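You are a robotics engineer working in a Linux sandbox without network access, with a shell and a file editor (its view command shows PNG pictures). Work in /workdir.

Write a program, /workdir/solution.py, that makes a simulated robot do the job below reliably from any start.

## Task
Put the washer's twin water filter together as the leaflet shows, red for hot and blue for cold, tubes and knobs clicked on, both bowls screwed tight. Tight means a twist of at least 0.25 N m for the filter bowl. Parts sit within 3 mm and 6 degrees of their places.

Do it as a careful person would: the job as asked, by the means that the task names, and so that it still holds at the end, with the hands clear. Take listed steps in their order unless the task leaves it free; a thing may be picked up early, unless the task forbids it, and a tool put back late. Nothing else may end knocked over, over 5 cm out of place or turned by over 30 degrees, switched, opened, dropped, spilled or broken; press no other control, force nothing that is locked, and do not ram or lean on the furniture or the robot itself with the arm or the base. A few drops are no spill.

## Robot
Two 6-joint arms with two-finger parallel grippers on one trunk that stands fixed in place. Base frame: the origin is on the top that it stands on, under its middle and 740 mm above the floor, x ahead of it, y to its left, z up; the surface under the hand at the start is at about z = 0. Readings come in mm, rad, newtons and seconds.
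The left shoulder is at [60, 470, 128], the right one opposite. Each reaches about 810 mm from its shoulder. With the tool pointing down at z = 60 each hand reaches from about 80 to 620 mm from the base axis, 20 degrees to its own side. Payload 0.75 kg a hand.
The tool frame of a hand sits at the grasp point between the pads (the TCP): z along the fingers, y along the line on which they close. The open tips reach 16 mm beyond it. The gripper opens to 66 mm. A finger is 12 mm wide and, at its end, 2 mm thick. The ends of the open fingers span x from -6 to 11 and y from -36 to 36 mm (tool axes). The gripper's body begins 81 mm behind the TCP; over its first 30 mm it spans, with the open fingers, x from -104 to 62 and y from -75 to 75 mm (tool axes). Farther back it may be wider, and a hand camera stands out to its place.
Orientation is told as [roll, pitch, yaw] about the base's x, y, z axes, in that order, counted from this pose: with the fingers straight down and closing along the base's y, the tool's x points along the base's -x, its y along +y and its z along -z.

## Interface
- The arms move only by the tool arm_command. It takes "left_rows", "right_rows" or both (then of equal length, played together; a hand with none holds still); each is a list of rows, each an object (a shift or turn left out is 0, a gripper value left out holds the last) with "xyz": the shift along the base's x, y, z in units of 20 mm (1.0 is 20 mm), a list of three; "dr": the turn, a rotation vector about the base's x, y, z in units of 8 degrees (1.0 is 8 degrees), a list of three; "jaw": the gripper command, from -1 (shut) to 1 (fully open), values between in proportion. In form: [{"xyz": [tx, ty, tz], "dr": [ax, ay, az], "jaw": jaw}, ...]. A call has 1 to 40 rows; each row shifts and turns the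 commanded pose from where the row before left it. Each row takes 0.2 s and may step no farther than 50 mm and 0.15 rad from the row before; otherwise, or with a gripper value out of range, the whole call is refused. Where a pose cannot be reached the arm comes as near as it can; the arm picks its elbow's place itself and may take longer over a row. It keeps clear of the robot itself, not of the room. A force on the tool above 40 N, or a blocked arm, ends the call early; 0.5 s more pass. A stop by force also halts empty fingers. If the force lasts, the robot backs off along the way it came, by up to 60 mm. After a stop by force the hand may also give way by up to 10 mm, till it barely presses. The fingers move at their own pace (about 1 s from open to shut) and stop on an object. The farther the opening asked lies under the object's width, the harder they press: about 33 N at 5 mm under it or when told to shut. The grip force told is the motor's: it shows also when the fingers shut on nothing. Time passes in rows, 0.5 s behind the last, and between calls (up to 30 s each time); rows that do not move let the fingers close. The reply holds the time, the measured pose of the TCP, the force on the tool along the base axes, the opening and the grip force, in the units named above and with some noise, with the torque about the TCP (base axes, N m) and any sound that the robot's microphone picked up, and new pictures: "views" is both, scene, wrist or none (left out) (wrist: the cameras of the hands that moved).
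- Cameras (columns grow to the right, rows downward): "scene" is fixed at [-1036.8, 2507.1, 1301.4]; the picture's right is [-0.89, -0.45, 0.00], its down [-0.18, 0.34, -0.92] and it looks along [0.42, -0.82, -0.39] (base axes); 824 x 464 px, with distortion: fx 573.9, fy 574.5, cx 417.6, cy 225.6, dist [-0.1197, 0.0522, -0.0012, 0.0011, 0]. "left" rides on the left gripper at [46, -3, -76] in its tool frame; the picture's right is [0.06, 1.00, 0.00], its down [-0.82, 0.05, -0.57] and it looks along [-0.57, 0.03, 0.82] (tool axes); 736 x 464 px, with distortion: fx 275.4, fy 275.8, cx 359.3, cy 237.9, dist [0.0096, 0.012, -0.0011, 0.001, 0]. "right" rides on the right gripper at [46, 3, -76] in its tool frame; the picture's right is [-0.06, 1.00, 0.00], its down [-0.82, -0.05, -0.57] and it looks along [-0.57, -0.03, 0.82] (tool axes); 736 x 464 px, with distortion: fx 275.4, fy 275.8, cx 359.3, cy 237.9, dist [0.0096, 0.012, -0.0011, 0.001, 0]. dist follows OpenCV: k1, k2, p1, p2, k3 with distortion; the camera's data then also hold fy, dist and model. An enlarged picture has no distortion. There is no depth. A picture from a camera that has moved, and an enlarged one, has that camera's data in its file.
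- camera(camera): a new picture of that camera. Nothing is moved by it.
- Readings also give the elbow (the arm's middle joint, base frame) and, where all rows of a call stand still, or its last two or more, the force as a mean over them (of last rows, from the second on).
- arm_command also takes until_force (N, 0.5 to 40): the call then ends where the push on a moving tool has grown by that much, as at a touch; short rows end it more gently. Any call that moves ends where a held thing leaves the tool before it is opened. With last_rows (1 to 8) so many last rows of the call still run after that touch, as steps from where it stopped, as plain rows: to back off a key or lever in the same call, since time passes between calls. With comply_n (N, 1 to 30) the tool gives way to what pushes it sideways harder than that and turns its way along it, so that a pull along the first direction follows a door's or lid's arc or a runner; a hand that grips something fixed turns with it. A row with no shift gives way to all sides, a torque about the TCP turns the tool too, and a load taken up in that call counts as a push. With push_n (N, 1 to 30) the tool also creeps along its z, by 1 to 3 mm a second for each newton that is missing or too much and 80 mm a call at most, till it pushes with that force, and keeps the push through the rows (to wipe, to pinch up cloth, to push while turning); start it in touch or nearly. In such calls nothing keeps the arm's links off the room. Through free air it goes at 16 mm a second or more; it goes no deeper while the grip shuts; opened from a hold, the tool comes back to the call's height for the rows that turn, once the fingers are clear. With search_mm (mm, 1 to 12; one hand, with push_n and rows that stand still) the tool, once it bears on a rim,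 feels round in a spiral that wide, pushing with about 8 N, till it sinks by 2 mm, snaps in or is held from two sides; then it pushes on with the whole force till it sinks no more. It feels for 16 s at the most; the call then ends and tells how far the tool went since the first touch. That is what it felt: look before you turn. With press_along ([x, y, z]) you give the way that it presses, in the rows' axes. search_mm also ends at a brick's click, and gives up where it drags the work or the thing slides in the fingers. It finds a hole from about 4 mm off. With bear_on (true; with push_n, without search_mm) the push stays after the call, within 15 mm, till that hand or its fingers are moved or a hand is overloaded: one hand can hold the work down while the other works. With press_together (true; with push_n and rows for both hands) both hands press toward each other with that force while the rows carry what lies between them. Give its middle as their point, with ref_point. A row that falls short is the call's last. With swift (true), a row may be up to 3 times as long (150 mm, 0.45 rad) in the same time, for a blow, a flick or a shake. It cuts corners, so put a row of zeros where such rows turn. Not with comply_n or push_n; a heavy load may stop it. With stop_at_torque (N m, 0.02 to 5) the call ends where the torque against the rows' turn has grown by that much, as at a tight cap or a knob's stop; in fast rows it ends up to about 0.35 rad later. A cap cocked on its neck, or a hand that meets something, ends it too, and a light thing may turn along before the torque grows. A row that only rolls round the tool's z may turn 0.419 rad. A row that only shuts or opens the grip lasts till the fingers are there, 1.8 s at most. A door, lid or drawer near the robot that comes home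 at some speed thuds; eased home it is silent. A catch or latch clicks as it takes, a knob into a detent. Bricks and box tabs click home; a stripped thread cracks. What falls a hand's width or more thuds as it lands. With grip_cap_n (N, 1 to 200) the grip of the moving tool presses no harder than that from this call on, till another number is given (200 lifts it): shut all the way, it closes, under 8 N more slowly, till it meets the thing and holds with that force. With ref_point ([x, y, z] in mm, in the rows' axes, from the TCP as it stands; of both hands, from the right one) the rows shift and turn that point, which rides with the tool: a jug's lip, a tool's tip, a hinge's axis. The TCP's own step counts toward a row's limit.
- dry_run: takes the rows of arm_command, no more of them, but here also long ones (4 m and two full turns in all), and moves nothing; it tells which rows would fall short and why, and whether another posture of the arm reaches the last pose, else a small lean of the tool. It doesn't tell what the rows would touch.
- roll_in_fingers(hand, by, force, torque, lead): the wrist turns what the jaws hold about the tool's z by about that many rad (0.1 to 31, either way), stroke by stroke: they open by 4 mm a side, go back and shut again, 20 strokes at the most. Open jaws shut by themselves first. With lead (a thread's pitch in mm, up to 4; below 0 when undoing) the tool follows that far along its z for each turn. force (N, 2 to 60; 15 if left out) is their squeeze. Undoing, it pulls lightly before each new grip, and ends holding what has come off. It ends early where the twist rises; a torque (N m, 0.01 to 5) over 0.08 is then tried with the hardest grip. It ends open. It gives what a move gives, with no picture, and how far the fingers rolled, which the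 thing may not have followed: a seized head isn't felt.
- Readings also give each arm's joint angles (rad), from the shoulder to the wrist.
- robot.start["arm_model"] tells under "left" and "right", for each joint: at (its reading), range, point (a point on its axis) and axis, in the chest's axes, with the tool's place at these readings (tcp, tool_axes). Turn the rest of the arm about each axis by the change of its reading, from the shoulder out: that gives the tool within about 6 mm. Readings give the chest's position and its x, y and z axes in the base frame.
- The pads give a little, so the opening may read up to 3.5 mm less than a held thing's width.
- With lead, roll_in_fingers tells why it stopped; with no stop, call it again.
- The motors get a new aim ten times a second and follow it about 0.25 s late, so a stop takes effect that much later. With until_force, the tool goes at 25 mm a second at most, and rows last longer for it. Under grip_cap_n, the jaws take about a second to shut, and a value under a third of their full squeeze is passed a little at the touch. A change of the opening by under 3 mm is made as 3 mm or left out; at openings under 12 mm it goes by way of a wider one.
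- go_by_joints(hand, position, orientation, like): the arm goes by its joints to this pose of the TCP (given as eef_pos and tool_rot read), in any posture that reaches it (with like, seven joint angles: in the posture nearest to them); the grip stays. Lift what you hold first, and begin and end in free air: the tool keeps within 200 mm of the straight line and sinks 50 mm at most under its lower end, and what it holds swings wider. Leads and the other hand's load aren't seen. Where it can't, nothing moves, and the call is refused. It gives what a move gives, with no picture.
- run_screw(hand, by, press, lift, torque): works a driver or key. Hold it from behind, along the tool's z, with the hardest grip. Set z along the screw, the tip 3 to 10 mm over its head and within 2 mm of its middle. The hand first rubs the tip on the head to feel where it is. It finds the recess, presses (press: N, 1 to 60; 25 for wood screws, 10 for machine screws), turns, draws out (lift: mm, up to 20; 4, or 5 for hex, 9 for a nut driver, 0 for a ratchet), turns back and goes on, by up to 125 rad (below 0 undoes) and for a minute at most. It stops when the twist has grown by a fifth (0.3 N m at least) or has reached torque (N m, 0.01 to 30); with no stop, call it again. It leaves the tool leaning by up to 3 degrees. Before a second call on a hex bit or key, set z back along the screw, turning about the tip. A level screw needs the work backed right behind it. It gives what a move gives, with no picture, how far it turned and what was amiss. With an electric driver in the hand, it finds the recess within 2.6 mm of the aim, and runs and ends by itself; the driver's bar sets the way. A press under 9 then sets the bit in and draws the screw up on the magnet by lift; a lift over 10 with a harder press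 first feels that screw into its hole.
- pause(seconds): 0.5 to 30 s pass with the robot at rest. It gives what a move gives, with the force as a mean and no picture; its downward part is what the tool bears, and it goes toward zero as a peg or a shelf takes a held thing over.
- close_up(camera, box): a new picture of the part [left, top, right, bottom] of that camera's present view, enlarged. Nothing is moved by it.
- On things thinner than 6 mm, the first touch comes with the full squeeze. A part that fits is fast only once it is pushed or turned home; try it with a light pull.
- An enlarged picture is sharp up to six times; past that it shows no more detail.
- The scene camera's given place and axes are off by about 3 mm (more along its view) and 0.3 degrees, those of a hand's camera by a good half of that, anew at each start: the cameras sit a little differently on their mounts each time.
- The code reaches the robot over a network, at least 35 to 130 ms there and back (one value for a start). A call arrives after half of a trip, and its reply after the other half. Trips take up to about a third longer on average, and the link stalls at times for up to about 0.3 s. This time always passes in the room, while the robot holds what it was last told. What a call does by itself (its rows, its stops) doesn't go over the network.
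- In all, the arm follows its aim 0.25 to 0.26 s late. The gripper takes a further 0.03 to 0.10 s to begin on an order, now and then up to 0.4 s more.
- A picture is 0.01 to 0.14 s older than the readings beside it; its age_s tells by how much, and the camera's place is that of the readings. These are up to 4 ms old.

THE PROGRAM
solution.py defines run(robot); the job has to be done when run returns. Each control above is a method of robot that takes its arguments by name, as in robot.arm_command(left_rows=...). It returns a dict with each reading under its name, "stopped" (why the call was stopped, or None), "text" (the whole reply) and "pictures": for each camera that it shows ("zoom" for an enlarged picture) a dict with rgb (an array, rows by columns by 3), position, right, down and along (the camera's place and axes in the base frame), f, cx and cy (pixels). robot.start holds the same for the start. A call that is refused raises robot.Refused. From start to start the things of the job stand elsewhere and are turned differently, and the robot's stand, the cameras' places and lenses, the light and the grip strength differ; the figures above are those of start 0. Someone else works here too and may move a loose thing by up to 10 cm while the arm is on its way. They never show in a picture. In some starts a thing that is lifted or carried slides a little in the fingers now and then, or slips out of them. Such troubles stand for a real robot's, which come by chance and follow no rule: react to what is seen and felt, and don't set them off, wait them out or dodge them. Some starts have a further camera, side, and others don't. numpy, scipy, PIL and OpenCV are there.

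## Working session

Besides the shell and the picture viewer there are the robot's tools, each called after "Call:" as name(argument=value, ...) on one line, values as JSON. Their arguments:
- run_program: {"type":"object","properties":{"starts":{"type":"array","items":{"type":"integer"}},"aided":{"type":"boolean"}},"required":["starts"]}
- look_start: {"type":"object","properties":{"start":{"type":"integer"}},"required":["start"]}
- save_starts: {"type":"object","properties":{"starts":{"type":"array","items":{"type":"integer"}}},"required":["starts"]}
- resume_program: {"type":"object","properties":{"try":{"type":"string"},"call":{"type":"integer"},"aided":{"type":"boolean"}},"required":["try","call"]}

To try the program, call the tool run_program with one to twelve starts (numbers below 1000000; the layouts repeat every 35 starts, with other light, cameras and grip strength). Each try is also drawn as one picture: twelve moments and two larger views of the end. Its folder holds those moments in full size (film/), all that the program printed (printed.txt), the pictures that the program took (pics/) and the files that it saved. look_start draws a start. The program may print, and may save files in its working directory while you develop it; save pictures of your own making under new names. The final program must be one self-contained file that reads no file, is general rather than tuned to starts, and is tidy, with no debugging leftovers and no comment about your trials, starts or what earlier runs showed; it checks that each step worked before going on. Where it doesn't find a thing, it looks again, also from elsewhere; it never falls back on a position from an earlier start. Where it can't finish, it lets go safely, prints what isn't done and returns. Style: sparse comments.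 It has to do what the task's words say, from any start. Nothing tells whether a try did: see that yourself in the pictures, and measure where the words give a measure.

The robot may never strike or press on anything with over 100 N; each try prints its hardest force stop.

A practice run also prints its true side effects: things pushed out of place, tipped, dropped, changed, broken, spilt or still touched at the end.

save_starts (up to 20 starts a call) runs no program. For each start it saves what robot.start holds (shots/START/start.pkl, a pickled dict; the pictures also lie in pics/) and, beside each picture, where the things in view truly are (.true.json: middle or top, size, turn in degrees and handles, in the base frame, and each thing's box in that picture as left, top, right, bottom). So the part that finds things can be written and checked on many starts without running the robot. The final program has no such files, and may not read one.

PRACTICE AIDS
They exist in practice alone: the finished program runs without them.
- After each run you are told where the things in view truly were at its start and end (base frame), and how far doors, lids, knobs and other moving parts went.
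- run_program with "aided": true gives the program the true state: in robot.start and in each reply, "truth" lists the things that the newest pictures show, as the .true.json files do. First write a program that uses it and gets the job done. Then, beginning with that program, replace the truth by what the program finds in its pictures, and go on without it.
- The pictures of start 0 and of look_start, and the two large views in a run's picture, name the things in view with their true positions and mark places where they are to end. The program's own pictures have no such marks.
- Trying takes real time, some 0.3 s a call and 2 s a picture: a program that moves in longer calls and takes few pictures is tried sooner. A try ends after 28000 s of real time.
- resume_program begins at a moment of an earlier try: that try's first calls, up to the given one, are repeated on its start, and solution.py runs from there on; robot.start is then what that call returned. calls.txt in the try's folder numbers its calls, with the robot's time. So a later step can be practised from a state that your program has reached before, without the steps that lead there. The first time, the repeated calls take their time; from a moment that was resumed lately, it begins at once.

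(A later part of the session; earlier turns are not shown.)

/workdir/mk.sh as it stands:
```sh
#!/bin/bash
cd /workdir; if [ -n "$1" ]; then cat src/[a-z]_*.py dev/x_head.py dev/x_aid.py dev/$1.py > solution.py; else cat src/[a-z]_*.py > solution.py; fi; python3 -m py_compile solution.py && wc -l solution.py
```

```bash
cd /workdir; cat src/k_job.py
```

```text
class Handling:
    """Taking parts up, carrying them and setting them down."""

    def __init__(self, robot):
        self.bench = Bench(robot)
        self.planner, self.focus = Planner(self.bench), np.zeros(3)

    def reach_for(self, hand, thing, grip):
        """Brings the open hand to just short of a thing, measuring it on the way."""
        bench = self.bench
        bench.park(bench.other(hand))
        bench.travel(hand, backed(thing.pose @ grip, 75))
        view, _ = bench.look(hand)
        bench.update([view], [])
        if thing not in bench.loose or not bench.sight(view, thing):
            raise Trouble(f"the {thing} is not where it was")
        if bench.space(hand, thing).along(approach(thing.pose @ grip), 0.08) < -1:
            raise Trouble(f"no room round the {thing}")
        for _ in range(3):
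            hand.slide(backed(thing.pose @ grip, 30), 12)
            if not bench.sight(bench.look(hand)[0], thing):
                raise Trouble(f"the {thing} is not where it was")
            if norm((inv(thing.pose @ grip) @ hand.pose)[:2, 3]) < 3:
                break

    def pick(self, hand, thing, grip):
        self.focus = thing.centre
        self.reach_for(hand, thing, grip)
        if thing.kind is SEAL:
            hand.jaws(26)
        hand.slide(backed(thing.pose @ grip, 10), 10)
        hand.slide(thing.pose @ grip, 5)
        hand.ease(thing.pose @ grip, PINCH, 0.9 if thing.kind is SEAL else 1.8, 4)
        hand.jaws(0, grip_cap_n=thing.kind.squeeze)
        lift = 45 if thing.centre[2] < 60 else thing.kind.entry + 25 - thing.pose[2, 3]
        self.bench.take_away(thing)
        thing.pose, hand.load = inv(grip), thing
        if not hand.holds():
            self.let_go(hand)
            raise Trouble(f"the {thing} is not in the fingers")
        hand.rise(lift)

    @staticmethod
    def let_go(hand):
        thing, hand.load = hand.load, None
        thing.pose = hand.pose @ thing.pose
        hand.jaws(30 if thing.kind is SEAL else 66, grip_cap_n=200)
        return thing

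    def set_down(self, hand, place):
        bench, thing = self.bench, hand.load
        self.focus = place[:3, 3]
        bench.travel(hand, shifted(place @ inv(thing.pose), 45 * Z))
        known = hand.sight_load(hand.shoot())
        hand.slide(shifted(place @ inv(thing.pose), (8 if known else 30) * Z), 10)
        hand.press(3, 8 if known else 16)
        bench.loose.append(self.let_go(hand))
        hand.slide(backed(hand.pose, 30), 10)
        hand.jaws(66)
        stands = bench.sight(bench.look(hand)[0], thing)
        hand.slide(backed(hand.pose, 45))
        if not stands:
            raise Trouble(f"the {thing} has not stayed where it was put")

    def over(self, hand, seat, height):
        """The tool's pose that puts the held part's foot at that height over its seat."""
        return self.bench.manifold @ shifted(seat, Z * (height - seat[2, 3])) @ inv(hand.load.pose)

    def foot(self, hand, seat):
        """Looks where the held part's foot is: its shift from the seat's axis and its height."""
        before = apply(self.bench.manifold, seat[:3, 3])
        view, seen = self.bench.look(hand)
        if not hand.sight_load(view.shot, True):
            raise Trouble(f"the {hand.load} has slipped")
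        self.focus = apply(self.bench.manifold, seat[:3, 3])
        if not seen or norm(self.focus - before) > 20:
            raise Trouble("the manifold is not where it was")
        return (hand.pose @ hand.load.pose)[:3, 3] - flat(self.focus)

    def steer(self, hand, seat, height, within, tries=8):
        hand.ease(self.over(hand, seat, height), hand.load.pose[:3, 3], within, tries)

    def line_up(self, hand, seat, height, within):
        for _ in range(4):
            self.steer(hand, seat, height, 0.7 * within)
            if norm((self.foot(hand, seat) - height * Z) * [1, 1, 0.5]) < within:
                break

    def bring(self, hand, seat):
        """Carries the held part to just over its seat, with a look from higher up on the way."""
        entry = hand.load.kind.entry
        home = unit(flat(hand.arm.shoulder - self.over(hand, seat, entry)[:3, 3]))
        for stops in (grid((0, 20, 40), (max(150, entry + 32), entry + 32)), grid((0, 5, 10), [entry + 10])):
            poses = [shifted(self.over(hand, seat, height), nearer * home) for nearer, height in stops]
            self.bench.travel(hand, next((T for T in poses if hand.arm.solve(T, -0.05) is not None), poses[-1]))
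            self.foot(hand, seat)

    def lower(self, hand, seat, below):
        """Lets the held part down till its foot is below that height, feeling round where it catches."""
        for force, options in ((4, {}), (8, {"search_mm": 2.5}), (8, {"search_mm": 4})):
            hand.press(force, 8, **options)
            if (height := self.foot(hand, seat)[2]) < below:
                return height
        raise Trouble(f"the {hand.load} does not go down")


class Placing(Handling):
    """Putting each kind of part on the manifold."""

    def put_seal(self, hand, seat):
        """Hooks the ring's far side over the neck, draws it back against it and lets the near side down."""
        far = unit(flat(seat[:3, 2]))
        for pull in (2, 3.5, 1):
            self.line_up(hand, shifted(seat, 3.5 * far), 70, 1.4)
            self.steer(hand, shifted(seat, 3.5 * far), 62, 1, 5)
            self.bench.look(hand)
            self.steer(hand, shifted(seat, -pull * far), 62, 0.8, 5)
            self.steer(hand, shifted(seat, -pull * far), 58, 0.8, 2)
            self.steer(hand, shifted(seat, -pull * far), 53.5, 1, 3)
            self.bench.look(hand)
            if (hand.pose @ hand.load.pose)[2, 3] < 55.3:
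                return
            hand.rise(18)
        raise Trouble("the seal does not go down")

    def put_clicking(self, hand, seat):
        kind = hand.load.kind
        self.line_up(hand, seat, kind.entry + 2.5, 1.2)
        hand.slide(self.over(hand, seat, kind.entry - 4.5), 2)
        self.lower(hand, seat, kind.seat + 6)
        for force in (15, 24):
            if not hand.clicked:
                hand.press(force, 8)

    def put_cartridge(self, hand, seat):
        """Threads it on the tube and, where it is a tight fit in the neck, twists it down."""
        self.line_up(hand, seat, 128, 1.2)
        hand.slide(self.over(hand, seat, 120), 2)
        if self.lower(hand, seat, 115) > 66:
            hand.slide(self.over(hand, seat, 64), 5)
        hand.press(4, 10)
        for twist in np.copysign(0.6, -hand.q[5]) * np.array([1, -1] * 3):
            down = (hand.pose @ hand.load.pose)[2, 3] < CARTRIDGE.seat + 3
            hand.roll(twist, 0.06, push_n=5)
            if down:
                break

    def put_bowl(self, hand, seat):
        self.line_up(hand, seat, 113, 2)
        self.line_up(hand, seat, 67, 0.9)
        hand.press(4, 10)
        hand.roll(self.sweep(hand, None)[1] - hand.q[5], 0.25, stop_at_torque=0.25, push_n=3)

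    def sweep(self, hand, without):
        """The widest range of the last joint, round its present angle, that the open hand has room for."""
        space, q = self.bench.space(hand, without), hand.q
        ends = []
        for way in (-1, 1):
            end = q[5]
            while way * end < 2.6 and space.gap(np.r_[q[:5], end + way * 0.3], True) > 6:
                end += way * 0.1
            ends.append(end)
        return ends

    def place(self, hand, seat, step):
        """Leaves the held part on its seat. Gives the hand's upright attitude there, in the manifold's frame."""
        kind, hand.clicked = hand.load.kind, False
        self.bring(hand, seat)
        put = {SEAL: self.put_seal, CARTRIDGE: self.put_cartridge, BOWL: self.put_bowl}.get(kind, self.put_clicking)
        try:
            put(hand, seat)
        except Trouble:
            if not (hand.clicked and kind in (TUBE, KNOB)):
                raise
        upright = turn_onto(self.let_go(hand).axis, Z)
        self.bench.fitted.append(step)
        return self.bench.manifold[:3, :3].T @ upright @ hand.pose[:3, :3]


def ring_rests():
    """How a ring may sit on a neck, from its seat: home, on the rim, or askew with any side down."""
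    askew = [frame(rot(Z * a)) @ frame(rot(Y * tilt * DEG), (shift, 0, z)) for a in np.arange(12) * 30 * DEG
             for shift, z, tilt in ((9, 16, 35), (2, 14, 27), (0.5, 13, 20), (0, 11, 12), (0, 7, 12), (2, 17, 9))]
    return [frame(p=z * Z) for z in (0, 0, 0, 4, 8, 12, 16, 20.5)] + askew


class Finish:
    """Checks a part that a hand has left on its seat, and works it home with the empty hand."""

    def __init__(self, job, hand, attitude, step):
        self.job, self.bench, self.hand, self.attitude, self.step = job, job.bench, hand, attitude, step
        self.kind, self.axis = step[0], flat(seat_of(*step)[:3, 3])
        self.top = max(self.kind.seat + self.kind.length, NECK_TOP + 12)

    def tips_at(self, height, aside=(0, 0, 0)):
        """The tool's pose with the fingertips at that height over the seat."""
        tips = TIPS * [self.kind is not BOWL, 1, 1]
        return self.bench.manifold @ frame(self.attitude, self.axis + aside + height * Z) @ frame(p=-tips)

    def keep_roll(self):
        R = self.hand.pose[:3, :3]
        self.attitude = self.bench.manifold[:3, :3].T @ turn_onto(R[:, 2], -Z) @ R

    def hover(self):
        """Brings the open hand over the part."""
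        hand, goal = self.hand, self.tips_at(self.top + 30)
        if norm((goal - hand.pose)[:2, 3]) > 70:
            self.bench.park(self.bench.other(hand))
            self.bench.travel(hand, goal)
            self.bench.look(hand)
        hand.rise(goal[2, 3] - hand.pose[2, 3])
        hand.jaws(66)
        hand.slide(self.tips_at(self.top + 30), 12)

    def centre(self, height, within, aside=(0, 0, 0)):
        for _ in range(4):
            self.hand.ease(self.tips_at(height, aside), TIPS, 0.7 * within)
            self.bench.look(self.hand)
            if norm((apply(self.tips_at(height, aside), TIPS) - apply(self.hand.pose, TIPS)) * [1, 1, 0.5]) < within:
                break

    def inspect(self):
        """The part as seen on its seat, and how far it stands over its place; None where it is not there."""
        bench, kind = self.bench, self.kind
        self.hover()
        aslant = [self.tips_at(self.top + 30, far * self.attitude[:, 0]) for far in (50, 35, 20)]
        for T in [self.tips_at(92)] if kind is TUBE else [T for T in aslant if bench.space(self.hand).along([T]) > 8][:1]:
            self.hand.slide(T, 12)
        view, _ = bench.look(self.hand)
        seat = bench.manifold @ seat_of(*self.step)
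        thing, tilt = Thing(*part_for(*self.step), seat), 3 if kind is SEAL else 2
        rests = ring_rests() if kind is SEAL else [frame(p=z * Z) for z in ((0,) if kind is TUBE else (0, 5, 10, 15))]
        prior, solids = thing.leeway(thing.centre, 1.5, 1.5, 2, tilt, tilt, 1), bench.hiding(view, self.step)
        fit = view.shot.lock(thing.outline, [inv(view.camera) @ seat @ rest for rest in rests], prior, solids,
                             tries=20000 if kind is SEAL else 6000)
        thing.move(view.camera @ fit.pose)
        bench.fit = fit
        there = fit.support > 0.33 and (kind is not SEAL or rubber_share(view.shot, fit.pose, solids) > 0.4)
        return (thing, thing.centre[2] - kind.seat - kind.length / 2) if there else (None, np.inf)

    def push_home(self, thing, hard):
        """Pushes on the part's top with the fingertips."""
        hand, top = self.hand, max(thing.pose[2, 3] + self.kind.length, 69)
        opening, force = {SEAL: (51, 14), CARTRIDGE: (26, 20)}.get(self.kind, (0, 30))
        self.hover()
        hand.jaws(opening)
        self.centre(top + 14, 3)
        self.centre(top + 5, 1.1)
        for height in (69, 64, 59) if self.kind is SEAL else ():
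            hand.ease(self.tips_at(height), TIPS, 0.9, 3)
        if hard and self.kind is not SEAL:
            with contextlib.suppress(Trouble):
                hand.slide(self.tips_at(top - 30), 2, until_force=38)
        else:
            hand.press(force, 12)
        if self.kind is SEAL:
            hand.jaws(66)

    def face(self, ring):
        """Turns the hand so that one finger is over the ring's high side. Gives the foot of the wall there."""
        hand, pose = self.hand, inv(self.bench.manifold) @ ring.pose
        side = -flat(pose[:3, 2]) if pose[2, 2] < 0.997 else self.attitude[:, 1]
        turn = np.arctan(np.cross(self.attitude[:, 1], side)[2] / (self.attitude[:, 1] @ side + 1e-9))
        turn += np.pi * np.sign(hand.q[5] - turn) * (abs(hand.q[5] - turn) > 2.6)
        hand.roll(-turn, 0.4)
        self.keep_roll()
        return pose[:3, 3] + SEAL_WALL * unit(side - (side @ pose[:3, 2]) * pose[:3, 2]) - self.axis

    def take_up(self, thing):
        """Lifts the part off its seat for a new try."""
        hand, kind = self.hand, self.kind
        self.hover()
        if kind is SEAL:
            tips = self.face(thing) + 5 * Z
            hand.jaws(22)
        else:
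            tips = (thing.pose[2, 3] + kind.grip + PINCH[2] - TIPS[2]) * Z
        self.centre(tips[2] + 10, 1.5, flat(tips))
        hand.ease(self.tips_at(tips[2], flat(tips)), TIPS, 0.9, 5)
        hand.jaws(0, grip_cap_n=kind.squeeze)
        thing.pose, hand.load = inv(hand.pose) @ thing.pose, thing
        if kind is SEAL:
            thing.pose = frame(DOWN, TIPS + [0, np.copysign(SEAL_WALL, thing.pose[1, 3]), 5])
        if not hand.holds():
            self.job.let_go(hand)
            raise Trouble(f"the {thing} is not in the fingers")
        self.bench.fitted.remove(self.step)
        hand.rise(kind.entry + 45 - kind.seat)

    def tighten(self):
        """Turns on in small steps; True once the bowl holds against them."""
        self.hand.jaws(0, grip_cap_n=200)
        for _ in range(12):
            self.hand.roll(0.05, 0.06)
            if self.hand.torque[2] > 0.48:
                return True
        return False

    def grip_bowl(self, angle):
        """Turns the open hand till its last joint is at that angle, and grips the bowl; False if none is there."""
        self.hand.roll(angle - self.hand.q[5], 0.4)
        self.keep_roll()
        self.centre(118, 1.6)
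        self.hand.jaws(0, grip_cap_n=22)
        return self.hand.opening > 48

    def screw(self):
        """Turns the bowl stroke by stroke. Gives how far, and whether it came tight."""
        hand, turned, tight = self.hand, 0.0, False
        if norm((self.tips_at(110) - hand.pose)[:3, 3]) > 25:
            self.hover()
            hand.slide(self.tips_at(118), 8)
        low, high = self.job.sweep(hand, self.step)
        while not tight and turned < 45 and self.grip_bowl(low):
            stopped = hand.roll(high - hand.q[5], 0.25, stop_at_torque=0.25)["stopped"]
            turned += max(hand.q[5] - low, 1)
            tight = bool(stopped or hand.torque[2] > 0.25) and self.tighten()
            hand.jaws(66, grip_cap_n=200)
            self.keep_roll()
        return turned, tight

    def unscrew(self, by):
        hand = self.hand
        hand.slide(self.tips_at(118), 8)
        low, high = self.job.sweep(hand, self.step)
        for _ in range(int(by / max(high - low, 0.5)) + 1):
            self.grip_bowl(high)
            hand.roll(low - hand.q[5], 0.25)
            hand.jaws(66, grip_cap_n=200)
            self.keep_roll()

    def check(self):
        """True once the part is home. One that cannot be brought home is taken up again."""
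        kind, hand = self.kind, self.hand
        turned, fast = self.screw() if kind is BOWL else (0, True)
        for tries in range(4):
            thing, high = self.inspect()
            if kind is BOWL:
                home = fast and (high < 3 if thing else turned > 15)
            else:
                home = hand.clicked if kind in (TUBE, KNOB) else high < (1.5 if tries < 2 else 3)
            if home:
                self.hover()
                return True
            if not thing:
                self.bench.fitted.remove(self.step)
                raise Trouble(f"the {kind.name} has left its seat")
            rides = kind is SEAL and self.face(thing)[2] > NECK_TOP + (-1.5 if tries else 1)
            if rides or kind is BOWL or tries == 3:
                break
            self.push_home(thing, tries > 0)
        if kind is BOWL:
            self.unscrew(turned + 6 if fast else 0)
        self.take_up(thing)
        return False


class Job(Placing):
    def __init__(self, robot):
        super().__init__(robot)
        self.finish = None

    def prepare(self):
        bench = self.bench
        for hand in bench.hands:
            bench.park(hand)
        for hand in bench.hands:
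            for T in bench.lookouts(hand, VIEWS):
                bench.travel(hand, T)
                if hand.measure_mount():
                    break
            bench.park(hand)
        bench.survey(VIEWS)
        if bench.missing([]):
            bench.survey(MORE_VIEWS)

    def find(self, kind, colour):
        """The loose things that could serve for a step, the handiest first."""
        bench = self.bench
        for look in (lambda: None, lambda: bench.look_over(self.focus), lambda: bench.survey(VIEWS),
                     lambda: bench.survey(MORE_VIEWS)):
            look()
            if bench.found_manifold and part_for(kind, colour) not in bench.missing(bench.held):
                break
        here, there = (apply(bench.manifold, s * SIDES[colour] * HEAD * X) for s in (1, -1))
        return sorted((thing for thing in bench.loose if (thing.kind, thing.colour) == part_for(kind, colour)),
                      key=lambda thing: norm(thing.centre - here) - norm(thing.centre - there))

    def attempt(self, kind, colour):
        """Brings a part one move further; True once it is fitted."""
        bench = self.bench
        if (kind, colour) not in bench.fitted:
            if not bench.held:
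                plans = (self.planner.fetch(thing, colour) for thing in self.find(kind, colour))
                plan = next(filter(None, plans), None)
                if plan is None:
                    raise Trouble(f"no {kind.name} within reach")
                self.pick(plan.hand, plan.thing, plan.grip)
            hand = bench.holder
            plan = self.planner.carry(hand, colour, hand.sight_load(hand.shoot()))
            if not plan.final:
                self.set_down(hand, plan.place)
                return False
            self.finish = Finish(self, hand, self.place(hand, plan.place, (kind, colour)), (kind, colour))
        return self.finish.check()

    def recover(self):
        """Gets the hands clear and looks at the place of the trouble."""
        for hand in self.bench.hands:
            hand.rest()
            if hand.load and not hand.holds():
                self.focus, hand.load = hand.pose[:3, 3], None
            if not hand.load and hand.opening > 33:
                hand.jaws(66, grip_cap_n=200)
            hand.rise(150 - (hand.pose @ hand.load.pose)[2, 3] if hand.load else min(70, 200 - hand.pose[2, 3]))
            if not hand.load:
                hand.jaws(66, grip_cap_n=200)
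        self.bench.look_over(self.focus)

    def persist(self, action, tries):
        """Repeats an action till it gives True. Gives None then, else what stood in the way."""
        trouble = Trouble("it does not get there")
        for _ in range(tries):
            try:
                if action():
                    return None
            except Trouble as error:
                trouble = error
                with contextlib.suppress(Trouble):
                    self.recover()
        return trouble

    def withdraw(self):
        if hand := self.bench.holder:
            self.set_down(hand, self.planner.carry(hand, "red", False).place)
        for hand in self.bench.hands:
            self.bench.park(hand)
        return True

    def work(self):
        with contextlib.suppress(Trouble):
            self.prepare()
        for k, step in enumerate(STEPS):
            if trouble := self.persist(functools.partial(self.attempt, *step), 10):
                print(f"Stopped: {trouble}. Not done:", ", ".join(f"{kind.name} ({side})" for kind, side in STEPS[k:]))
                break
        self.persist(self.withdraw, 3)


def run(robot):
    Job(robot).work()
```

```bash
cd /workdir; cat dev/x_head.py dev/x_aid.py dev/all.py dev/e15.py; ls dev
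```

```text
import pickle,sys
np.set_printoptions(precision=2,suppress=True,linewidth=220)
class Log:
    def __init__(s,robot):
        s.r=robot; s.log=[]; s.start=robot.start; s.Refused=robot.Refused; s.truth={}; s.add('start',{},robot.start); s.last=robot.start
    def add(s,n,a,r):
        d={k:v for k,v in r.items() if k!='pictures'}
        d['pictures']={c:{k:v for k,v in p.items() if k!='rgb'} for c,p in r.get('pictures',{}).items()}
        s.log.append((n,a,d))
    def save(s): pickle.dump(s.log,open('log.pkl','wb'))
    def __getattr__(s,n):
        def f(**a):
            r=getattr(s.r,n)(**a); s.add(n,a,r)
            if 'left_eef_pos' in r: s.last=r
            return r
        return f
def upright(p,yaw=0,pitch=0): return frame(rot(Z*yaw*DEG)@rot(Y*pitch*DEG)@DOWN,p)
KINDS={'seal':SEAL,'tube':TUBE,'cartridge':CARTRIDGE,'bowl':BOWL,'knob':KNOB,'block':BLOCK}
def true_thing(t):
    k=KINDS.get(t['name'].split()[-1]); c=t['name'].split()[0]
    if k is None: return None
    R=rot(Z*t['yaw']*DEG)@rot(X*t['tilt']*DEG)
    return Thing(k,c if c in PAINTS else None,frame(R,np.array(t['centre'])-R[:,2]*k.length/2-Z*(.5 if k in(SEAL,KNOB) else 0)))
def all_truth(start):
    T={}
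    for f in sorted(__import__('glob').glob(f'/workdir/shots/{start%35}/pics/*.true.json')):
        for t in __import__('json').load(open(f))['things']: T[t['name'],tuple(t['centre'])]=t
    return list(T.values())
def aided_setup(b): pass
import builtins
TR=None
def P(*a):
    if TR: builtins.print(*a,file=TR,flush=True)
def no(h=None): return '#%d'%(len(RB.log)-1)
def extra(r): return [l for l in r['text'].split('\n') if l and not l.startswith(('left','right','chest','clock','truth','stops so'))]
def say(h,tag,r=None):
    r=r or RB.last; n=h.name
    P(tag,no(),'t%.0f'%r['clock'],'F',r[n+'_force'],'Tz',r[n+'_wrist_torque'][2],'w',r[n+'_grip_width'],r[n+'_grasp_force'],extra(r) or '')
def truth_of(name,near):
    ts=[t for t in RB.last.get('truth') or [] if t['name'].endswith(name)]
    return min(ts,key=lambda t:norm(np.array(t['centre'])-near)) if ts else None
def tru(name,near):
    t=truth_of(name,near); return '' if t is None else 'T%s/%d'%(np.array(t['centre'],int),t['tilt'])
def rel(name,near):
    """true centre relative to the true manifold"""
    t=truth_of(name,near); m=truth_of('manifold',near)
    if t is None or m is None: return ''
    return 'R%s/%d'%(apply(inv(frame(rot(Z*m['yaw']*DEG),flat(m['centre']))),t['centre']).round(1),t['tilt'])
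def trace(cls,name,after=None,before=None):
    f=getattr(cls,name); static=isinstance(cls.__dict__.get(name),staticmethod)
    def g(s,*a,**k):
        if before: before(s,*a)
        try: r=f(*a,**k) if static else f(s,*a,**k)
        except Trouble as e:
            if not getattr(e,'told',0): e.told=1; P('!!',name,no(),e); STAT.append('!'+str(e)[:70]+no())
            raise
        if after: after(s,r,*a)
        return r
    setattr(cls,name,g)
STAT=[]; LASTLOOK=['']
def _insp(s,r):
    if r[1]>3: STAT.append('high%.0f'%min(r[1],99))
    k,c=s.step; near=apply(s.bench.manifold,seat_of(k,c)[:3,3]+Z*k.length/2); x=rel(k.name,near)
    P(' inspect',no(),k.name,'%.2f/%d'%(s.bench.fit.support,s.bench.fit.seen),'high %.1f'%r[1],x)
def _mark(t): return lambda s,*a:(P(' '+t,no()),STAT.append('+'+t))
def _upd(w,r,views,held):
    P(' update',no(),len(views),' '.join('%s%s:%.2f'%(l[0][0],l[2][:2],l[4]) for l in LOG if l[0] in('confirm','intube','extra') and l[4]==l[4]),'missing',[k.name for k,c in w.missing(held)]); LOG.clear()
def _roll(h,r,by,*a):
    if by>0: P('  roll',no(),'%.2f q6 %.2f Tz %.2f F'%(by,h.q[5],h.torque[2]),h.force,'z %.1f'%h.pose[2,3],(r['stopped'] or '')[:40],[l for l in extra(r) if 'heard' in l] or '')
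def _take(h,r,*a):
    if 'heard' in r['text']: P('  SOUND',no(),[l for l in extra(r) if 'heard' in l])
def install_traces():
    trace(Bench,'sight',lambda b,r,v,th:P(' sight',no(),th,'%.2f/%d'%(b.fit.support,b.fit.seen),th.centre,tru(th.kind.name,th.centre)))
    trace(Hand,'sight_load',lambda h,r,shot,*a:None if a else P(' load',no(),'%.2f/%d'%(h.lfit.support,h.lfit.seen),h.load.centre,h.load.axis,'w',h.opening))
    trace(Handling,'foot',lambda s,r,h,seat:P('  foot',no(),r,'l %.2f m %.2f/%d chi %.0f'%(h.lfit.support,s.bench.mfit.support,s.bench.mfit.seen,h.calibration.chi),apply(inv(s.bench.manifold)@h.pose,h.load.centre).round(1),rel(h.load.kind.name,apply(h.pose,h.load.centre))))
    trace(Hand,'press',lambda h,r,*a:(say(h,'  press %s z%.1f'%(a[0],h.pose[2,3]),r),a[0]==8 and STAT.append('+search')))
    trace(Hand,'roll',_roll); trace(Hand,'take',_take); trace(Hand,'follow'); trace(Hand,'line'); trace(Bench,'travel')
    trace(World,'update',_upd); trace(Finish,'inspect',_insp); trace(Finish,'check')
    for n in('take_up','push_home','unscrew'): trace(Finish,n,before=_mark(n))
    trace(Handling,'steer',lambda s,r,h,seat,*a:h.load.kind is SEAL and P('  steer',no(),a[0],((h.pose@h.load.pose)[:3,3]-flat(apply(s.bench.manifold,seat[:3,3]))).round(1),'F',h.force))
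    trace(Handling,'let_go',lambda s,r,h:r.kind is SEAL and (P('  letgo',no(),LASTLOOK[0]),s.bench.look(h),P('  after',LASTLOOK[0])))
    trace(Bench,'look',lambda b,r,h:LASTLOOK.__setitem__(0,rel('seal',h.pose[:3,3])))
    trace(Handling,'lower'); trace(Planner,'carry'); trace(Hand,'command')
    trace(Handling,'pick',before=lambda s,h,th,g:P('PICK',no(),th,h.name,th.centre.round(),'tilt %.0f'%(angle(th.axis,Z)/DEG),'grip %.0f'%(angle(g[:3,2],-Z)/DEG)))
    trace(Handling,'set_down',before=lambda s,h,p:P('SET',no(),p[:3,3].round(),'%.1f'%p[2,2]))
    trace(Job,'attempt',before=lambda s,k,c:(P('==',k.name,c,no(),'t%.0f'%RB.last['clock']),checkpoint(s.bench),STAT.append(k.name[0])))
    trace(Job,'recover',before=lambda s:P('RECOVER',no()))
RESUME=None
def run(robot):
    global RB,TR
    rb=RB=Log(robot); TR=open('trace.txt','w'); install_traces()
    if RESUME:
        s0=pickle.load(open('/workdir/shots/1/start.pkl','rb')); rb.start=dict(robot.start); rb.start['pictures']=s0['pictures']
        L=pickle.load(open(RESUME.rsplit('/',1)[0]+'/log.pkl','rb'))[0][2]; rb.start.setdefault('arm_model',L['arm_model']); rb.start['chest position']=L['chest position']
    job=Job(rb); b=job.bench
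    if RESUME: restore(b,RESUME)
    try: go(job)
    except Trouble as e: print('TROUBLE',e)
    except Exception: P(__import__('traceback').format_exc()); print(__import__('traceback').format_exc()[-400:])
    finally:
        checkpoint(b); rb.save(); pickle.dump(REC,open('rec.pkl','wb')); print('fitted',len(b.fitted),'%dMB'%(__import__('resource').getrusage(0).ru_maxrss/1e3),' '.join(STAT))

REC=[]
def _wrap_shots():
    os_=Hand.shoot
    def shoot(h):
        s=os_(h); L=RB.log; s.rec=dict(hand=h.name,call=len(L)-1,k=sum(h.name in r['pictures'] for _,_,r in L[bool(RESUME):])-1,args=(h.tone*h.gain,h.mount,h.opening),angles=h.angles,camera=h.camera,tool=h.pose,manifold=h.calibration.manifold(),truth=RB.last.get('truth'),fits=[],load=None if h.load is None else (h.load.kind.name,h.load.colour,h.load.pose)); REC.append(s.rec); return s
    Hand.shoot=shoot
    for name in('lock','align'):
        def mk(f,name=name):
            def g(s,outline_of,pose,prior,*a,**k):
                top=not getattr(s,'busy',0); s.busy=1
                r=f(s,outline_of,pose,prior,*a,**k)
                if top:
                    s.busy=0; th=getattr(outline_of,'__self__',None)
                    if hasattr(s,'rec'): s.rec['fits'].append(dict(how=name,what=(th.kind.name,th.colour) if isinstance(th,Thing) else outline_of.__name__,start=pose[0] if name=='lock' else pose,prior=prior,pose=r.pose,support=r.support,seen=r.seen,solids=[tuple(x) for x in (a[0] if name=='lock' and a else a[1] if len(a)>1 else ())]))
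                return r
            return g
        setattr(Shot,name,mk(getattr(Shot,name)))
if '__file__' in globals() and __file__.endswith('solution.py'): _wrap_shots()

def checkpoint(b): open('ck%d.pkl'%(len(RB.log)-1),'wb').write(pickle.dumps(_plain(b)))
def _plain(b):
    th=lambda t:None if t is None else (t.kind.name,t.colour,t.pose,b.loose.index(t.block) if t.block else None)
    return dict(state=b.calibration.state,cover=b.calibration.cover,loose=[th(t) for t in b.loose],fitted=[(k.name,c) for k,c in b.fitted],leaflet=[tuple(x) for x in b.leaflet],
      hands=[dict(tone=h.tone,way=h.way,lead=h.lead,mount=h.mount,load=th(h.load)) for h in b.hands])
def restore(b,f):
    d=pickle.load(open(f,'rb')); th=lambda t:None if t is None else Thing(KINDS[t[0]],t[1],t[2])
    b.calibration.state,b.calibration.cover=d['state'],d['cover']; b.loose=[th(t) for t in d['loose']]; b.fitted=[(KINDS[k],c) for k,c in d['fitted']]; b.leaflet=[Box(*x) for x in d['leaflet']]; b.found_manifold=True
    for t,x in zip(b.loose,d['loose']):
        if x[3] is not None: t.block=b.loose[x[3]]
    for h,x in zip(b.hands,d['hands']): h.tone,h.way,h.lead,h.mount,h.load=x['tone'],x['way'],x['lead'],x['mount'],th(x['load'])
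def go(job): job.work()
RESUME='/workdir/runs/030_start134/ck406.pkl'
def go(job):
    b=job.bench; h=min(b.hands,key=lambda h:h.opening)
    def st(tag):
        b.look(h); P(tag,no(),h.pose[:3,3].round(1),'q6 %.2f'%h.q[5],'F',h.force,'Tz',h.torque[2],rel('red cartridge',h.pose[:3,3]),truth_of('red cartridge',h.pose[:3,3])['yaw'])
    st('0')
    for a in (.1,.1,.1,.1,-.3,-.2,-.2,-.2):
        h.roll(a,.04,push_n=3); st(a)
all.py
an1.py
base.py
cal.pkl
calb.py
cov.py
cov2.py
crop.py
e1.py
e10.py
e11.py
e12.py
e13.py
e14.py
e15.py
e2.py
e3.py
e4.py
e5.py
e6.py
e7.py
e8.py
e9.py
ed.py
fake.py
fing.py
geo.py
geo1.py
geo2.py
geoX.pkl
geoX2.pkl
jl.py
lg.py
m.png
m2.png
mm.py
mont.py
pic.py
prof.py
seals.py
show.py
st.py
t1.py
t10.py
t11.py
t12.py
t13.py
t14.py
t15.py
t16.py
t17.py
t18.py
t19.py
t2.py
t20.py
t21.py
t22.py
t3.py
t4.py
t5.py
t6.py
t7.py
t8.py
t9.py
vis.py
x_aid.py
x_head.py
```

```bash
cd /workdir; ./mk.sh; grep -n "open(\|pickle\|import " solution.py
```

```text
1886 solution.py
6:import contextlib
7:import functools
8:import itertools
9:from collections import namedtuple
11:import cv2
12:import numpy as np
13:from scipy.spatial.transform import Rotation
```

Call:
run_program(starts=[152,156,157,158,159,161])

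```text
start 152: the program ran to its end; ended at 869 s after 559 calls; force stops 0; side effects: none; picture: runs/034_start152/film.png
truly, at the start (base frame, mm): filter manifold middle [187.0, 14.0, 31.0], turned -106.0 degrees; bowl seal middle [262.0, 331.0, 5.0], turned -135.0 degrees; red cartridge middle [206.0, -325.0, 34.0], turned 11.0 degrees; bowl seal middle [271.0, -212.0, 5.0], turned 98.0 degrees; blue cartridge middle [346.0, 289.0, 34.0], turned -4.0 degrees; strainer tube middle [404.0, 417.0, 42.0], turned -85.0 degrees; filter bowl middle [357.0, 183.0, 28.0], turned -163.0 degrees; red valve knob middle [459.0, 319.0, 11.0], turned -93.0 degrees; strainer tube middle [364.0, -296.0, 42.0], turned -66.0 degrees; filter bowl middle [341.0, -421.0, 28.0], turned -91.0 degrees; blue valve knob middle [491.0, -222.0, 11.0], turned -6.0 degrees; holder block middle [364.0, -296.0, 11.0], turned -66.0 degrees; leaflet middle [603.0, 35.0, 133.0], turned -90.0 degrees; holder block middle [404.0, 417.0, 11.0], turned -85.0 degrees
truly, at the end (base frame, mm): filter manifold middle [186.0, 14.0, 31.0], turned -105.0 degrees; bowl seal middle [200.0, 70.0, 44.0], turned -146.0 degrees; red cartridge middle [201.0, 71.0, 74.0], turned -65.0 degrees; bowl seal middle [171.0, -41.0, 44.0], turned 76.0 degrees; blue cartridge middle [169.0, -42.0, 74.0], turned 64.0 degrees; strainer tube middle [201.0, 70.0, 82.0], turned -139.0 degrees; filter bowl middle [201.0, 70.0, 94.0], turned 66.0 degrees; red valve knob middle [220.0, 137.0, 57.0], turned 133.0 degrees; strainer tube middle [170.0, -42.0, 82.0], turned -61.0 degrees; filter bowl middle [170.0, -42.0, 94.0], turned 146.0 degrees; blue valve knob middle [152.0, -109.0, 57.0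], turned -170.0 degrees; holder block middle [403.0, 417.0, 11.0], turned -85.0 degrees; holder block middle [365.0, -296.0, 11.0], turned -67.0 degrees

start 156: the program ran to its end; ended at 973 s after 616 calls; force stops 0; side effects: none; picture: runs/034_start156/film.png
truly, at the start (base frame, mm): filter manifold middle [293.0, -21.0, 31.0], turned -88.0 degrees; bowl seal middle [429.0, 127.0, 5.0], turned 71.0 degrees; red cartridge middle [186.0, -212.0, 34.0], turned -31.0 degrees; blue cartridge middle [239.0, 340.0, 34.0], turned 103.0 degrees; strainer tube middle [283.0, 261.0, 42.0], turned -97.0 degrees; filter bowl middle [417.0, -105.0, 28.0], turned -128.0 degrees; strainer tube middle [405.0, -312.0, 42.0], turned -59.0 degrees; filter bowl middle [537.0, -416.0, 28.0], turned -75.0 degrees; holder block middle [405.0, -312.0, 11.0], turned -59.0 degrees; holder block middle [283.0, 261.0, 11.0], turned -97.0 degrees; leaflet middle [596.0, -108.0, 133.0], turned -87.0 degrees
truly, at the end (base frame, mm): filter manifold middle [291.0, -21.0, 31.0], turned -88.0 degrees; bowl seal middle [291.0, 36.0, 44.0], turned 152.0 degrees; red cartridge middle [289.0, 37.0, 74.0], turned -19.0 degrees; bowl seal middle [292.0, -78.0, 44.0], turned -52.0 degrees; blue cartridge middle [292.0, -80.0, 74.0], turned 70.0 degrees; strainer tube middle [290.0, 37.0, 82.0], turned -100.0 degrees; filter bowl middle [290.0, 37.0, 94.0], turned 75.0 degrees; red valve knob middle [288.0, 107.0, 57.0], turned 131.0 degrees; strainer tube middle [293.0, -79.0, 82.0], turned -16.0 degrees; filter bowl middle [293.0, -79.0, 94.0], turned 114.0 degrees; blue valve knob middle [295.0, -149.0, 57.0], turned 28.0 degrees; holder block middle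 [405.0, -313.0, 11.0], turned -59.0 degrees

start 157: the program ran to its end; ended at 850 s after 540 calls; force stops 0; side effects: none; picture: runs/034_start157/film.png
truly, at the start (base frame, mm): filter manifold middle [255.0, 53.0, 31.0], turned -87.0 degrees; bowl seal middle [126.0, 197.0, 5.0], turned -58.0 degrees; red cartridge middle [266.0, -357.0, 34.0], turned 143.0 degrees; bowl seal middle [473.0, -205.0, 5.0], turned -77.0 degrees; blue cartridge middle [421.0, 318.0, 34.0], turned 108.0 degrees; strainer tube middle [329.0, 381.0, 42.0], turned -94.0 degrees; filter bowl middle [444.0, 172.0, 28.0], turned 20.0 degrees; red valve knob middle [542.0, 431.0, 11.0], turned 28.0 degrees; strainer tube middle [294.0, -244.0, 42.0], turned -106.0 degrees; filter bowl middle [432.0, 11.0, 28.0], turned -32.0 degrees; blue valve knob middle [372.0, -166.0, 11.0], turned -42.0 degrees; holder block middle [294.0, -244.0, 11.0], turned -106.0 degrees; leaflet middle [635.0, 81.0, 133.0], turned -88.0 degrees; holder block middle [329.0, 381.0, 11.0], turned -94.0 degrees
truly, at the end (base frame, mm): filter manifold middle [255.0, 51.0, 31.0], turned -87.0 degrees; bowl seal middle [251.0, 108.0, 44.0], turned -15.0 degrees; red cartridge middle [251.0, 109.0, 74.0], turned 137.0 degrees; bowl seal middle [257.0, -6.0, 44.0], turned -66.0 degrees; blue cartridge middle [256.0, -7.0, 74.0], turned 169.0 degrees; strainer tube middle [252.0, 109.0, 82.0], turned -130.0 degrees; filter bowl middle [252.0, 109.0, 94.0], turned -28.0 degrees; red valve knob middle [249.0, 179.0, 57.0], turned -58.0 degrees; strainer tube middle [257.0, -7.0, 82.0], turned -102.0 degrees; filter bowl middle [257.0, -7.0, 94.0], turned 176.0 degrees; blue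 valve knob middle [260.0, -77.0, 57.0], turned -4.0 degrees; holder block middle [331.0, 381.0, 11.0], turned -94.0 degrees; holder block middle [293.0, -245.0, 11.0], turned -106.0 degrees

start 158: the program ran to its end; ended at 961 s after 620 calls; force stops 0; side effects: none; picture: runs/034_start158/film.png
truly, at the start (base frame, mm): filter manifold middle [132.0, -62.0, 31.0], turned -94.0 degrees; bowl seal middle [48.0, 267.0, 5.0], turned -75.0 degrees; red cartridge middle [246.0, 18.0, 34.0], turned -48.0 degrees; bowl seal middle [-69.0, -86.0, 5.0], turned 77.0 degrees; blue cartridge middle [141.0, 275.0, 34.0], turned -111.0 degrees; strainer tube middle [231.0, 322.0, 42.0], turned -123.0 degrees; filter bowl middle [251.0, 178.0, 28.0], turned 68.0 degrees; red valve knob middle [72.0, 162.0, 11.0], turned 73.0 degrees; strainer tube middle [307.0, -257.0, 42.0], turned -95.0 degrees; filter bowl middle [272.0, -102.0, 28.0], turned 22.0 degrees; blue valve knob middle [216.0, -428.0, 11.0], turned -141.0 degrees; leaflet middle [478.0, -80.0, 133.0], turned -97.0 degrees; holder block middle [307.0, -257.0, 11.0], turned -95.0 degrees; holder block middle [231.0, 322.0, 11.0], turned -123.0 degrees
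truly, at the end (base frame, mm): filter manifold middle [132.0, -62.0, 31.0], turned -94.0 degrees; bowl seal middle [136.0, -5.0, 44.0], turned -23.0 degrees; red cartridge middle [136.0, -3.0, 74.0], turned -75.0 degrees; bowl seal middle [126.0, -119.0, 44.0], turned -112.0 degrees; blue cartridge middle [127.0, -121.0, 74.0], turned 150.0 degrees; strainer tube middle [136.0, -4.0, 82.0], turned -158.0 degrees; filter bowl middle [136.0, -4.0, 94.0], turned 95.0 degrees; red valve knob middle [141.0, 66.0, 57.0], turned 78.0 degrees; strainer tube middle [127.0, -120.0, 82.0], turned -122.0 degrees; filter bowl middle [127.0, -120.0, 94.0], turned 179.0 degrees; blue valve knob middle [122.0, -190.0, 57.0], turned -76.0 degrees; holder block middle [230.0, 323.0, 11.0], turned -123.0 degrees; holder block middle [306.0, -257.0, 11.0], turned -96.0 degrees

start 159: the program ran to its end; ended at 862 s after 566 calls; force stops 0; side effects: none; picture: runs/034_start159/film.png
truly, at the start (base frame, mm): filter manifold middle [267.0, -60.0, 31.0], turned -95.0 degrees; bowl seal middle [491.0, 179.0, 5.0], turned -40.0 degrees; red cartridge middle [417.0, -372.0, 34.0], turned 91.0 degrees; blue cartridge middle [390.0, 120.0, 34.0], turned 145.0 degrees; strainer tube middle [285.0, 179.0, 42.0], turned -108.0 degrees; filter bowl middle [187.0, 349.0, 28.0], turned 54.0 degrees; red valve knob middle [389.0, 356.0, 11.0], turned 144.0 degrees; strainer tube middle [345.0, -374.0, 42.0], turned -57.0 degrees; filter bowl middle [389.0, -270.0, 28.0], turned 3.0 degrees; blue valve knob middle [388.0, -148.0, 11.0], turned -110.0 degrees; holder block middle [285.0, 179.0, 11.0], turned -108.0 degrees; holder block middle [345.0, -374.0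, 11.0], turned -57.0 degrees; leaflet middle [634.0, -134.0, 133.0], turned -87.0 degrees
truly, at the end (base frame, mm): filter manifold middle [266.0, -60.0, 31.0], turned -95.0 degrees; bowl seal middle [272.0, -4.0, 44.0], turned -64.0 degrees; red cartridge middle [271.0, -3.0, 74.0], turned 53.0 degrees; bowl seal middle [261.0, -118.0, 44.0], turned -73.0 degrees; blue cartridge middle [261.0, -118.0, 74.0], turned 125.0 degrees; strainer tube middle [271.0, -2.0, 82.0], turned -109.0 degrees; filter bowl middle [271.0, -2.0, 94.0], turned -160.0 degrees; red valve knob middle [277.0, 67.0, 57.0], turned 76.0 degrees; strainer tube middle [261.0, -118.0, 82.0], turned -30.0 degrees; filter bowl middle [261.0, -118.0, 94.0], turned 52.0 degrees; blue valve knob middle [255.0, -188.0, 57.0], turned -99.0 degrees; holder block middle [345.0, -374.0, 11.0], turned -57.0 degrees; holder block middle [286.0, 177.0, 11.0], turned -108.0 degrees

start 161: the program ran to its end; ended at 1683 s after 931 calls; force stops 0; side effects: none; picture: runs/034_start161/film.png
truly, at the start (base frame, mm): filter manifold middle [215.0, -35.0, 31.0], turned 117.0 degrees; bowl seal middle [116.0, 331.0, 5.0], turned -81.0 degrees; red cartridge middle [199.0, -247.0, 34.0], turned 109.0 degrees; bowl seal middle [400.0, 16.0, 5.0], turned -60.0 degrees; blue cartridge middle [209.0, 173.0, 34.0], turned 3.0 degrees; strainer tube middle [293.0, 384.0, 42.0], turned -126.0 degrees; filter bowl middle [449.0, 156.0, 28.0], turned -2.0 degrees; red valve knob middle [378.0, 445.0, 11.0], turned -111.0 degrees; strainer tube middle [423.0, -224.0, 42.0], turned -123.0 degrees; filter bowl middle [295.0, -405.0, 28.0], turned -148.0 degrees; blue valve knob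 middle [397.0, -146.0, 11.0], turned -164.0 degrees; holder block middle [423.0, -224.0, 11.0], turned -123.0 degrees; holder block middle [293.0, 384.0, 11.0], turned -126.0 degrees; leaflet middle [632.0, -25.0, 133.0], turned -84.0 degrees
truly, at the end (base frame, mm): filter manifold middle [215.0, -32.0, 31.0], turned 117.0 degrees; bowl seal middle [188.0, 19.0, 51.0], turned -35.0 degrees; red cartridge middle [199.0, -247.0, 34.0], turned 109.0 degrees; bowl seal middle [241.0, -83.0, 45.0], turned 141.0 degrees; blue cartridge middle [209.0, 173.0, 34.0], turned 3.0 degrees; strainer tube middle [293.0, 384.0, 42.0], turned -126.0 degrees; filter bowl middle [449.0, 156.0, 28.0], turned -2.0 degrees; red valve knob middle [378.0, 445.0, 11.0], turned -111.0 degrees; strainer tube middle [423.0, -224.0, 42.0], turned -123.0 degrees; filter bowl middle [295.0, -405.0, 28.0], turned -148.0 degrees; blue valve knob middle [397.0, -146.0, 11.0], turned -164.0 degrees; holder block middle [293.0, 384.0, 11.0], turned -126.0 degrees; holder block middle [423.0, -224.0, 11.0], turned -123.0 degrees
Stopped: no seal within reach. Not done: seal (blue), tube (red), tube (blue), cartridge (red), cartridge (blue), bowl (red), bowl (blue), knob (red), knob (blue)
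```

View /workdir/runs/034_start161/film.png

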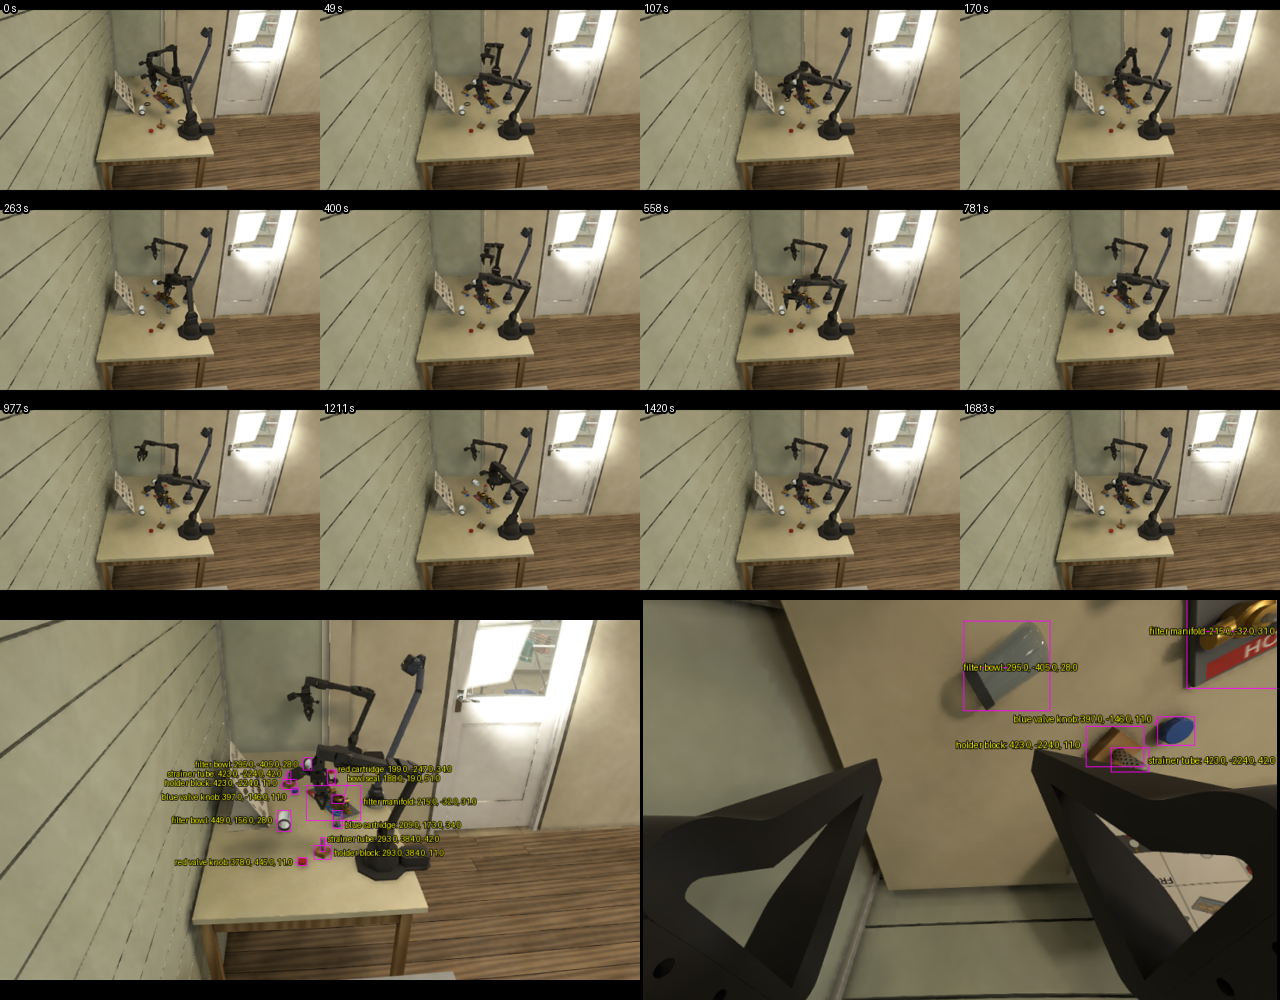

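```bash
cd /workdir; ls runs/034_start161 runs/034_start161/pics | head -30; ls runs/034_start161/pics | wc -l; sed -n 100,260p runs/034_start161/calls.txt | cut -c1-150 | awk 'NR%1==0' | head -5; cat dev/mont.py; cat dev/crop.py
```

```text
runs/034_start161:
calls.txt
film
film.png
pics
printed.txt
solution.py

runs/034_start161/pics:
000_left.json
000_left.png
000_right.json
000_right.png
000_scene.json
000_scene.png
000_side.json
000_side.png
005_left.json
005_left.png
009_right.json
009_right.png
013_left.json
013_left.png
015_left.json
015_left.png
018_left.json
018_left.png
020_left.json
020_left.png
023_left.json
728
100 170.6 s arm_command
101 172.2 s arm_command
102 173.8 s arm_command
103 180.5 s arm_command
104 186.4 s arm_command
import sys,cv2,numpy as np
def mont(files,out,cols=3,w=None,labels=None):
    ims=[]
    for i,f in enumerate(files):
        im=cv2.imread(f) if isinstance(f,str) else f
        if im is None: im=np.zeros((100,100,3),np.uint8)
        if w: im=cv2.resize(im,(w,int(im.shape[0]*w/im.shape[1])),interpolation=cv2.INTER_AREA if w<im.shape[1] else cv2.INTER_CUBIC)
        im=im.copy()
        lab=labels[i] if labels else (f[-40:] if isinstance(f,str) else str(i))
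        cv2.putText(im,lab,(3,12),0,0.42,(0,0,0),3);cv2.putText(im,lab,(3,12),0,0.42,(0,255,255),1)
        ims.append(im)
    H=max(i.shape[0] for i in ims);W=max(i.shape[1] for i in ims)
    rows=(len(ims)+cols-1)//cols
    M=np.zeros((rows*H,cols*W,3),np.uint8)
    for k,im in enumerate(ims):
        r,c=divmod(k,cols);M[r*H:r*H+im.shape[0],c*W:c*W+im.shape[1]]=im
    cv2.imwrite(out,M)
if __name__=='__main__':
    mont(sys.argv[4:],sys.argv[1],int(sys.argv[2]),int(sys.argv[3]) or None)
from vis import *
# crop.py size scale cols overlay(0/1) run:call ...   (crop round the last fitted thing)
size,sc,cols,ov=int(sys.argv[1]),float(sys.argv[2]),int(sys.argv[3]),int(sys.argv[4]); ims=[]; ls=[]
for a in sys.argv[5:]:
    run,c=a.split(':'); R={r['call']:r for r in recs(run) if any(isinstance(f['what'],tuple) for f in r['fits'])}; r=R[min(R,key=lambda k:abs(k-int(c)))]
    f=[f for f in r['fits'] if isinstance(f['what'],tuple)][-1]; s=reshot(r); u=s.project(apply(f['pose'],Z*KINDS[f['what'][0]].length*.55))[0]
    u=np.clip(u,size/2,np.array([736,464])-size/2); box=(u[0]-size/2,u[1]-size/2,u[0]+size/2,u[1]+size/2)
    if ov: im=drawrec(r,sc,box)
    else: im=cv2.resize(cv2.imread(r['file'])[int(box[1]):int(box[1])+size,int(box[0]):int(box[0])+size],None,fx=sc,fy=sc,interpolation=cv2.INTER_CUBIC); im=np.clip(im*(130/np.percentile(im,80)),0,255).astype(np.uint8)
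    ims.append(im); ls.append(a[-7:]+' %.2f'%f['support'])
mont(ims,'/tmp/m.png',cols,labels=ls)
```

```bash
cd /workdir; ls runs/034_start161/pics/*.png | sed 's/.*\///' | awk -F_ '$1>=90 && $1<=200' | tr '\n' ' '; F=$(ls runs/034_start161/pics/*.png | awk -F/ '{split($NF,a,"_"); if (a[1]>=112 && a[1]<=175) print}' | head -20); python3 dev/mont.py /tmp/m.png 4 440 $F
```

```text
091_right.png 094_right.png 096_right.png 098_right.png 105_right.png 115_right.png 122_right.png 128_left.png 130_left.png 133_left.png 135_left.png 142_left.png 144_left.png 146_left.png 152_left.png 154_left.png 165_left.png 171_left.png 178_left.png 183_left.png 199_left.png 
```

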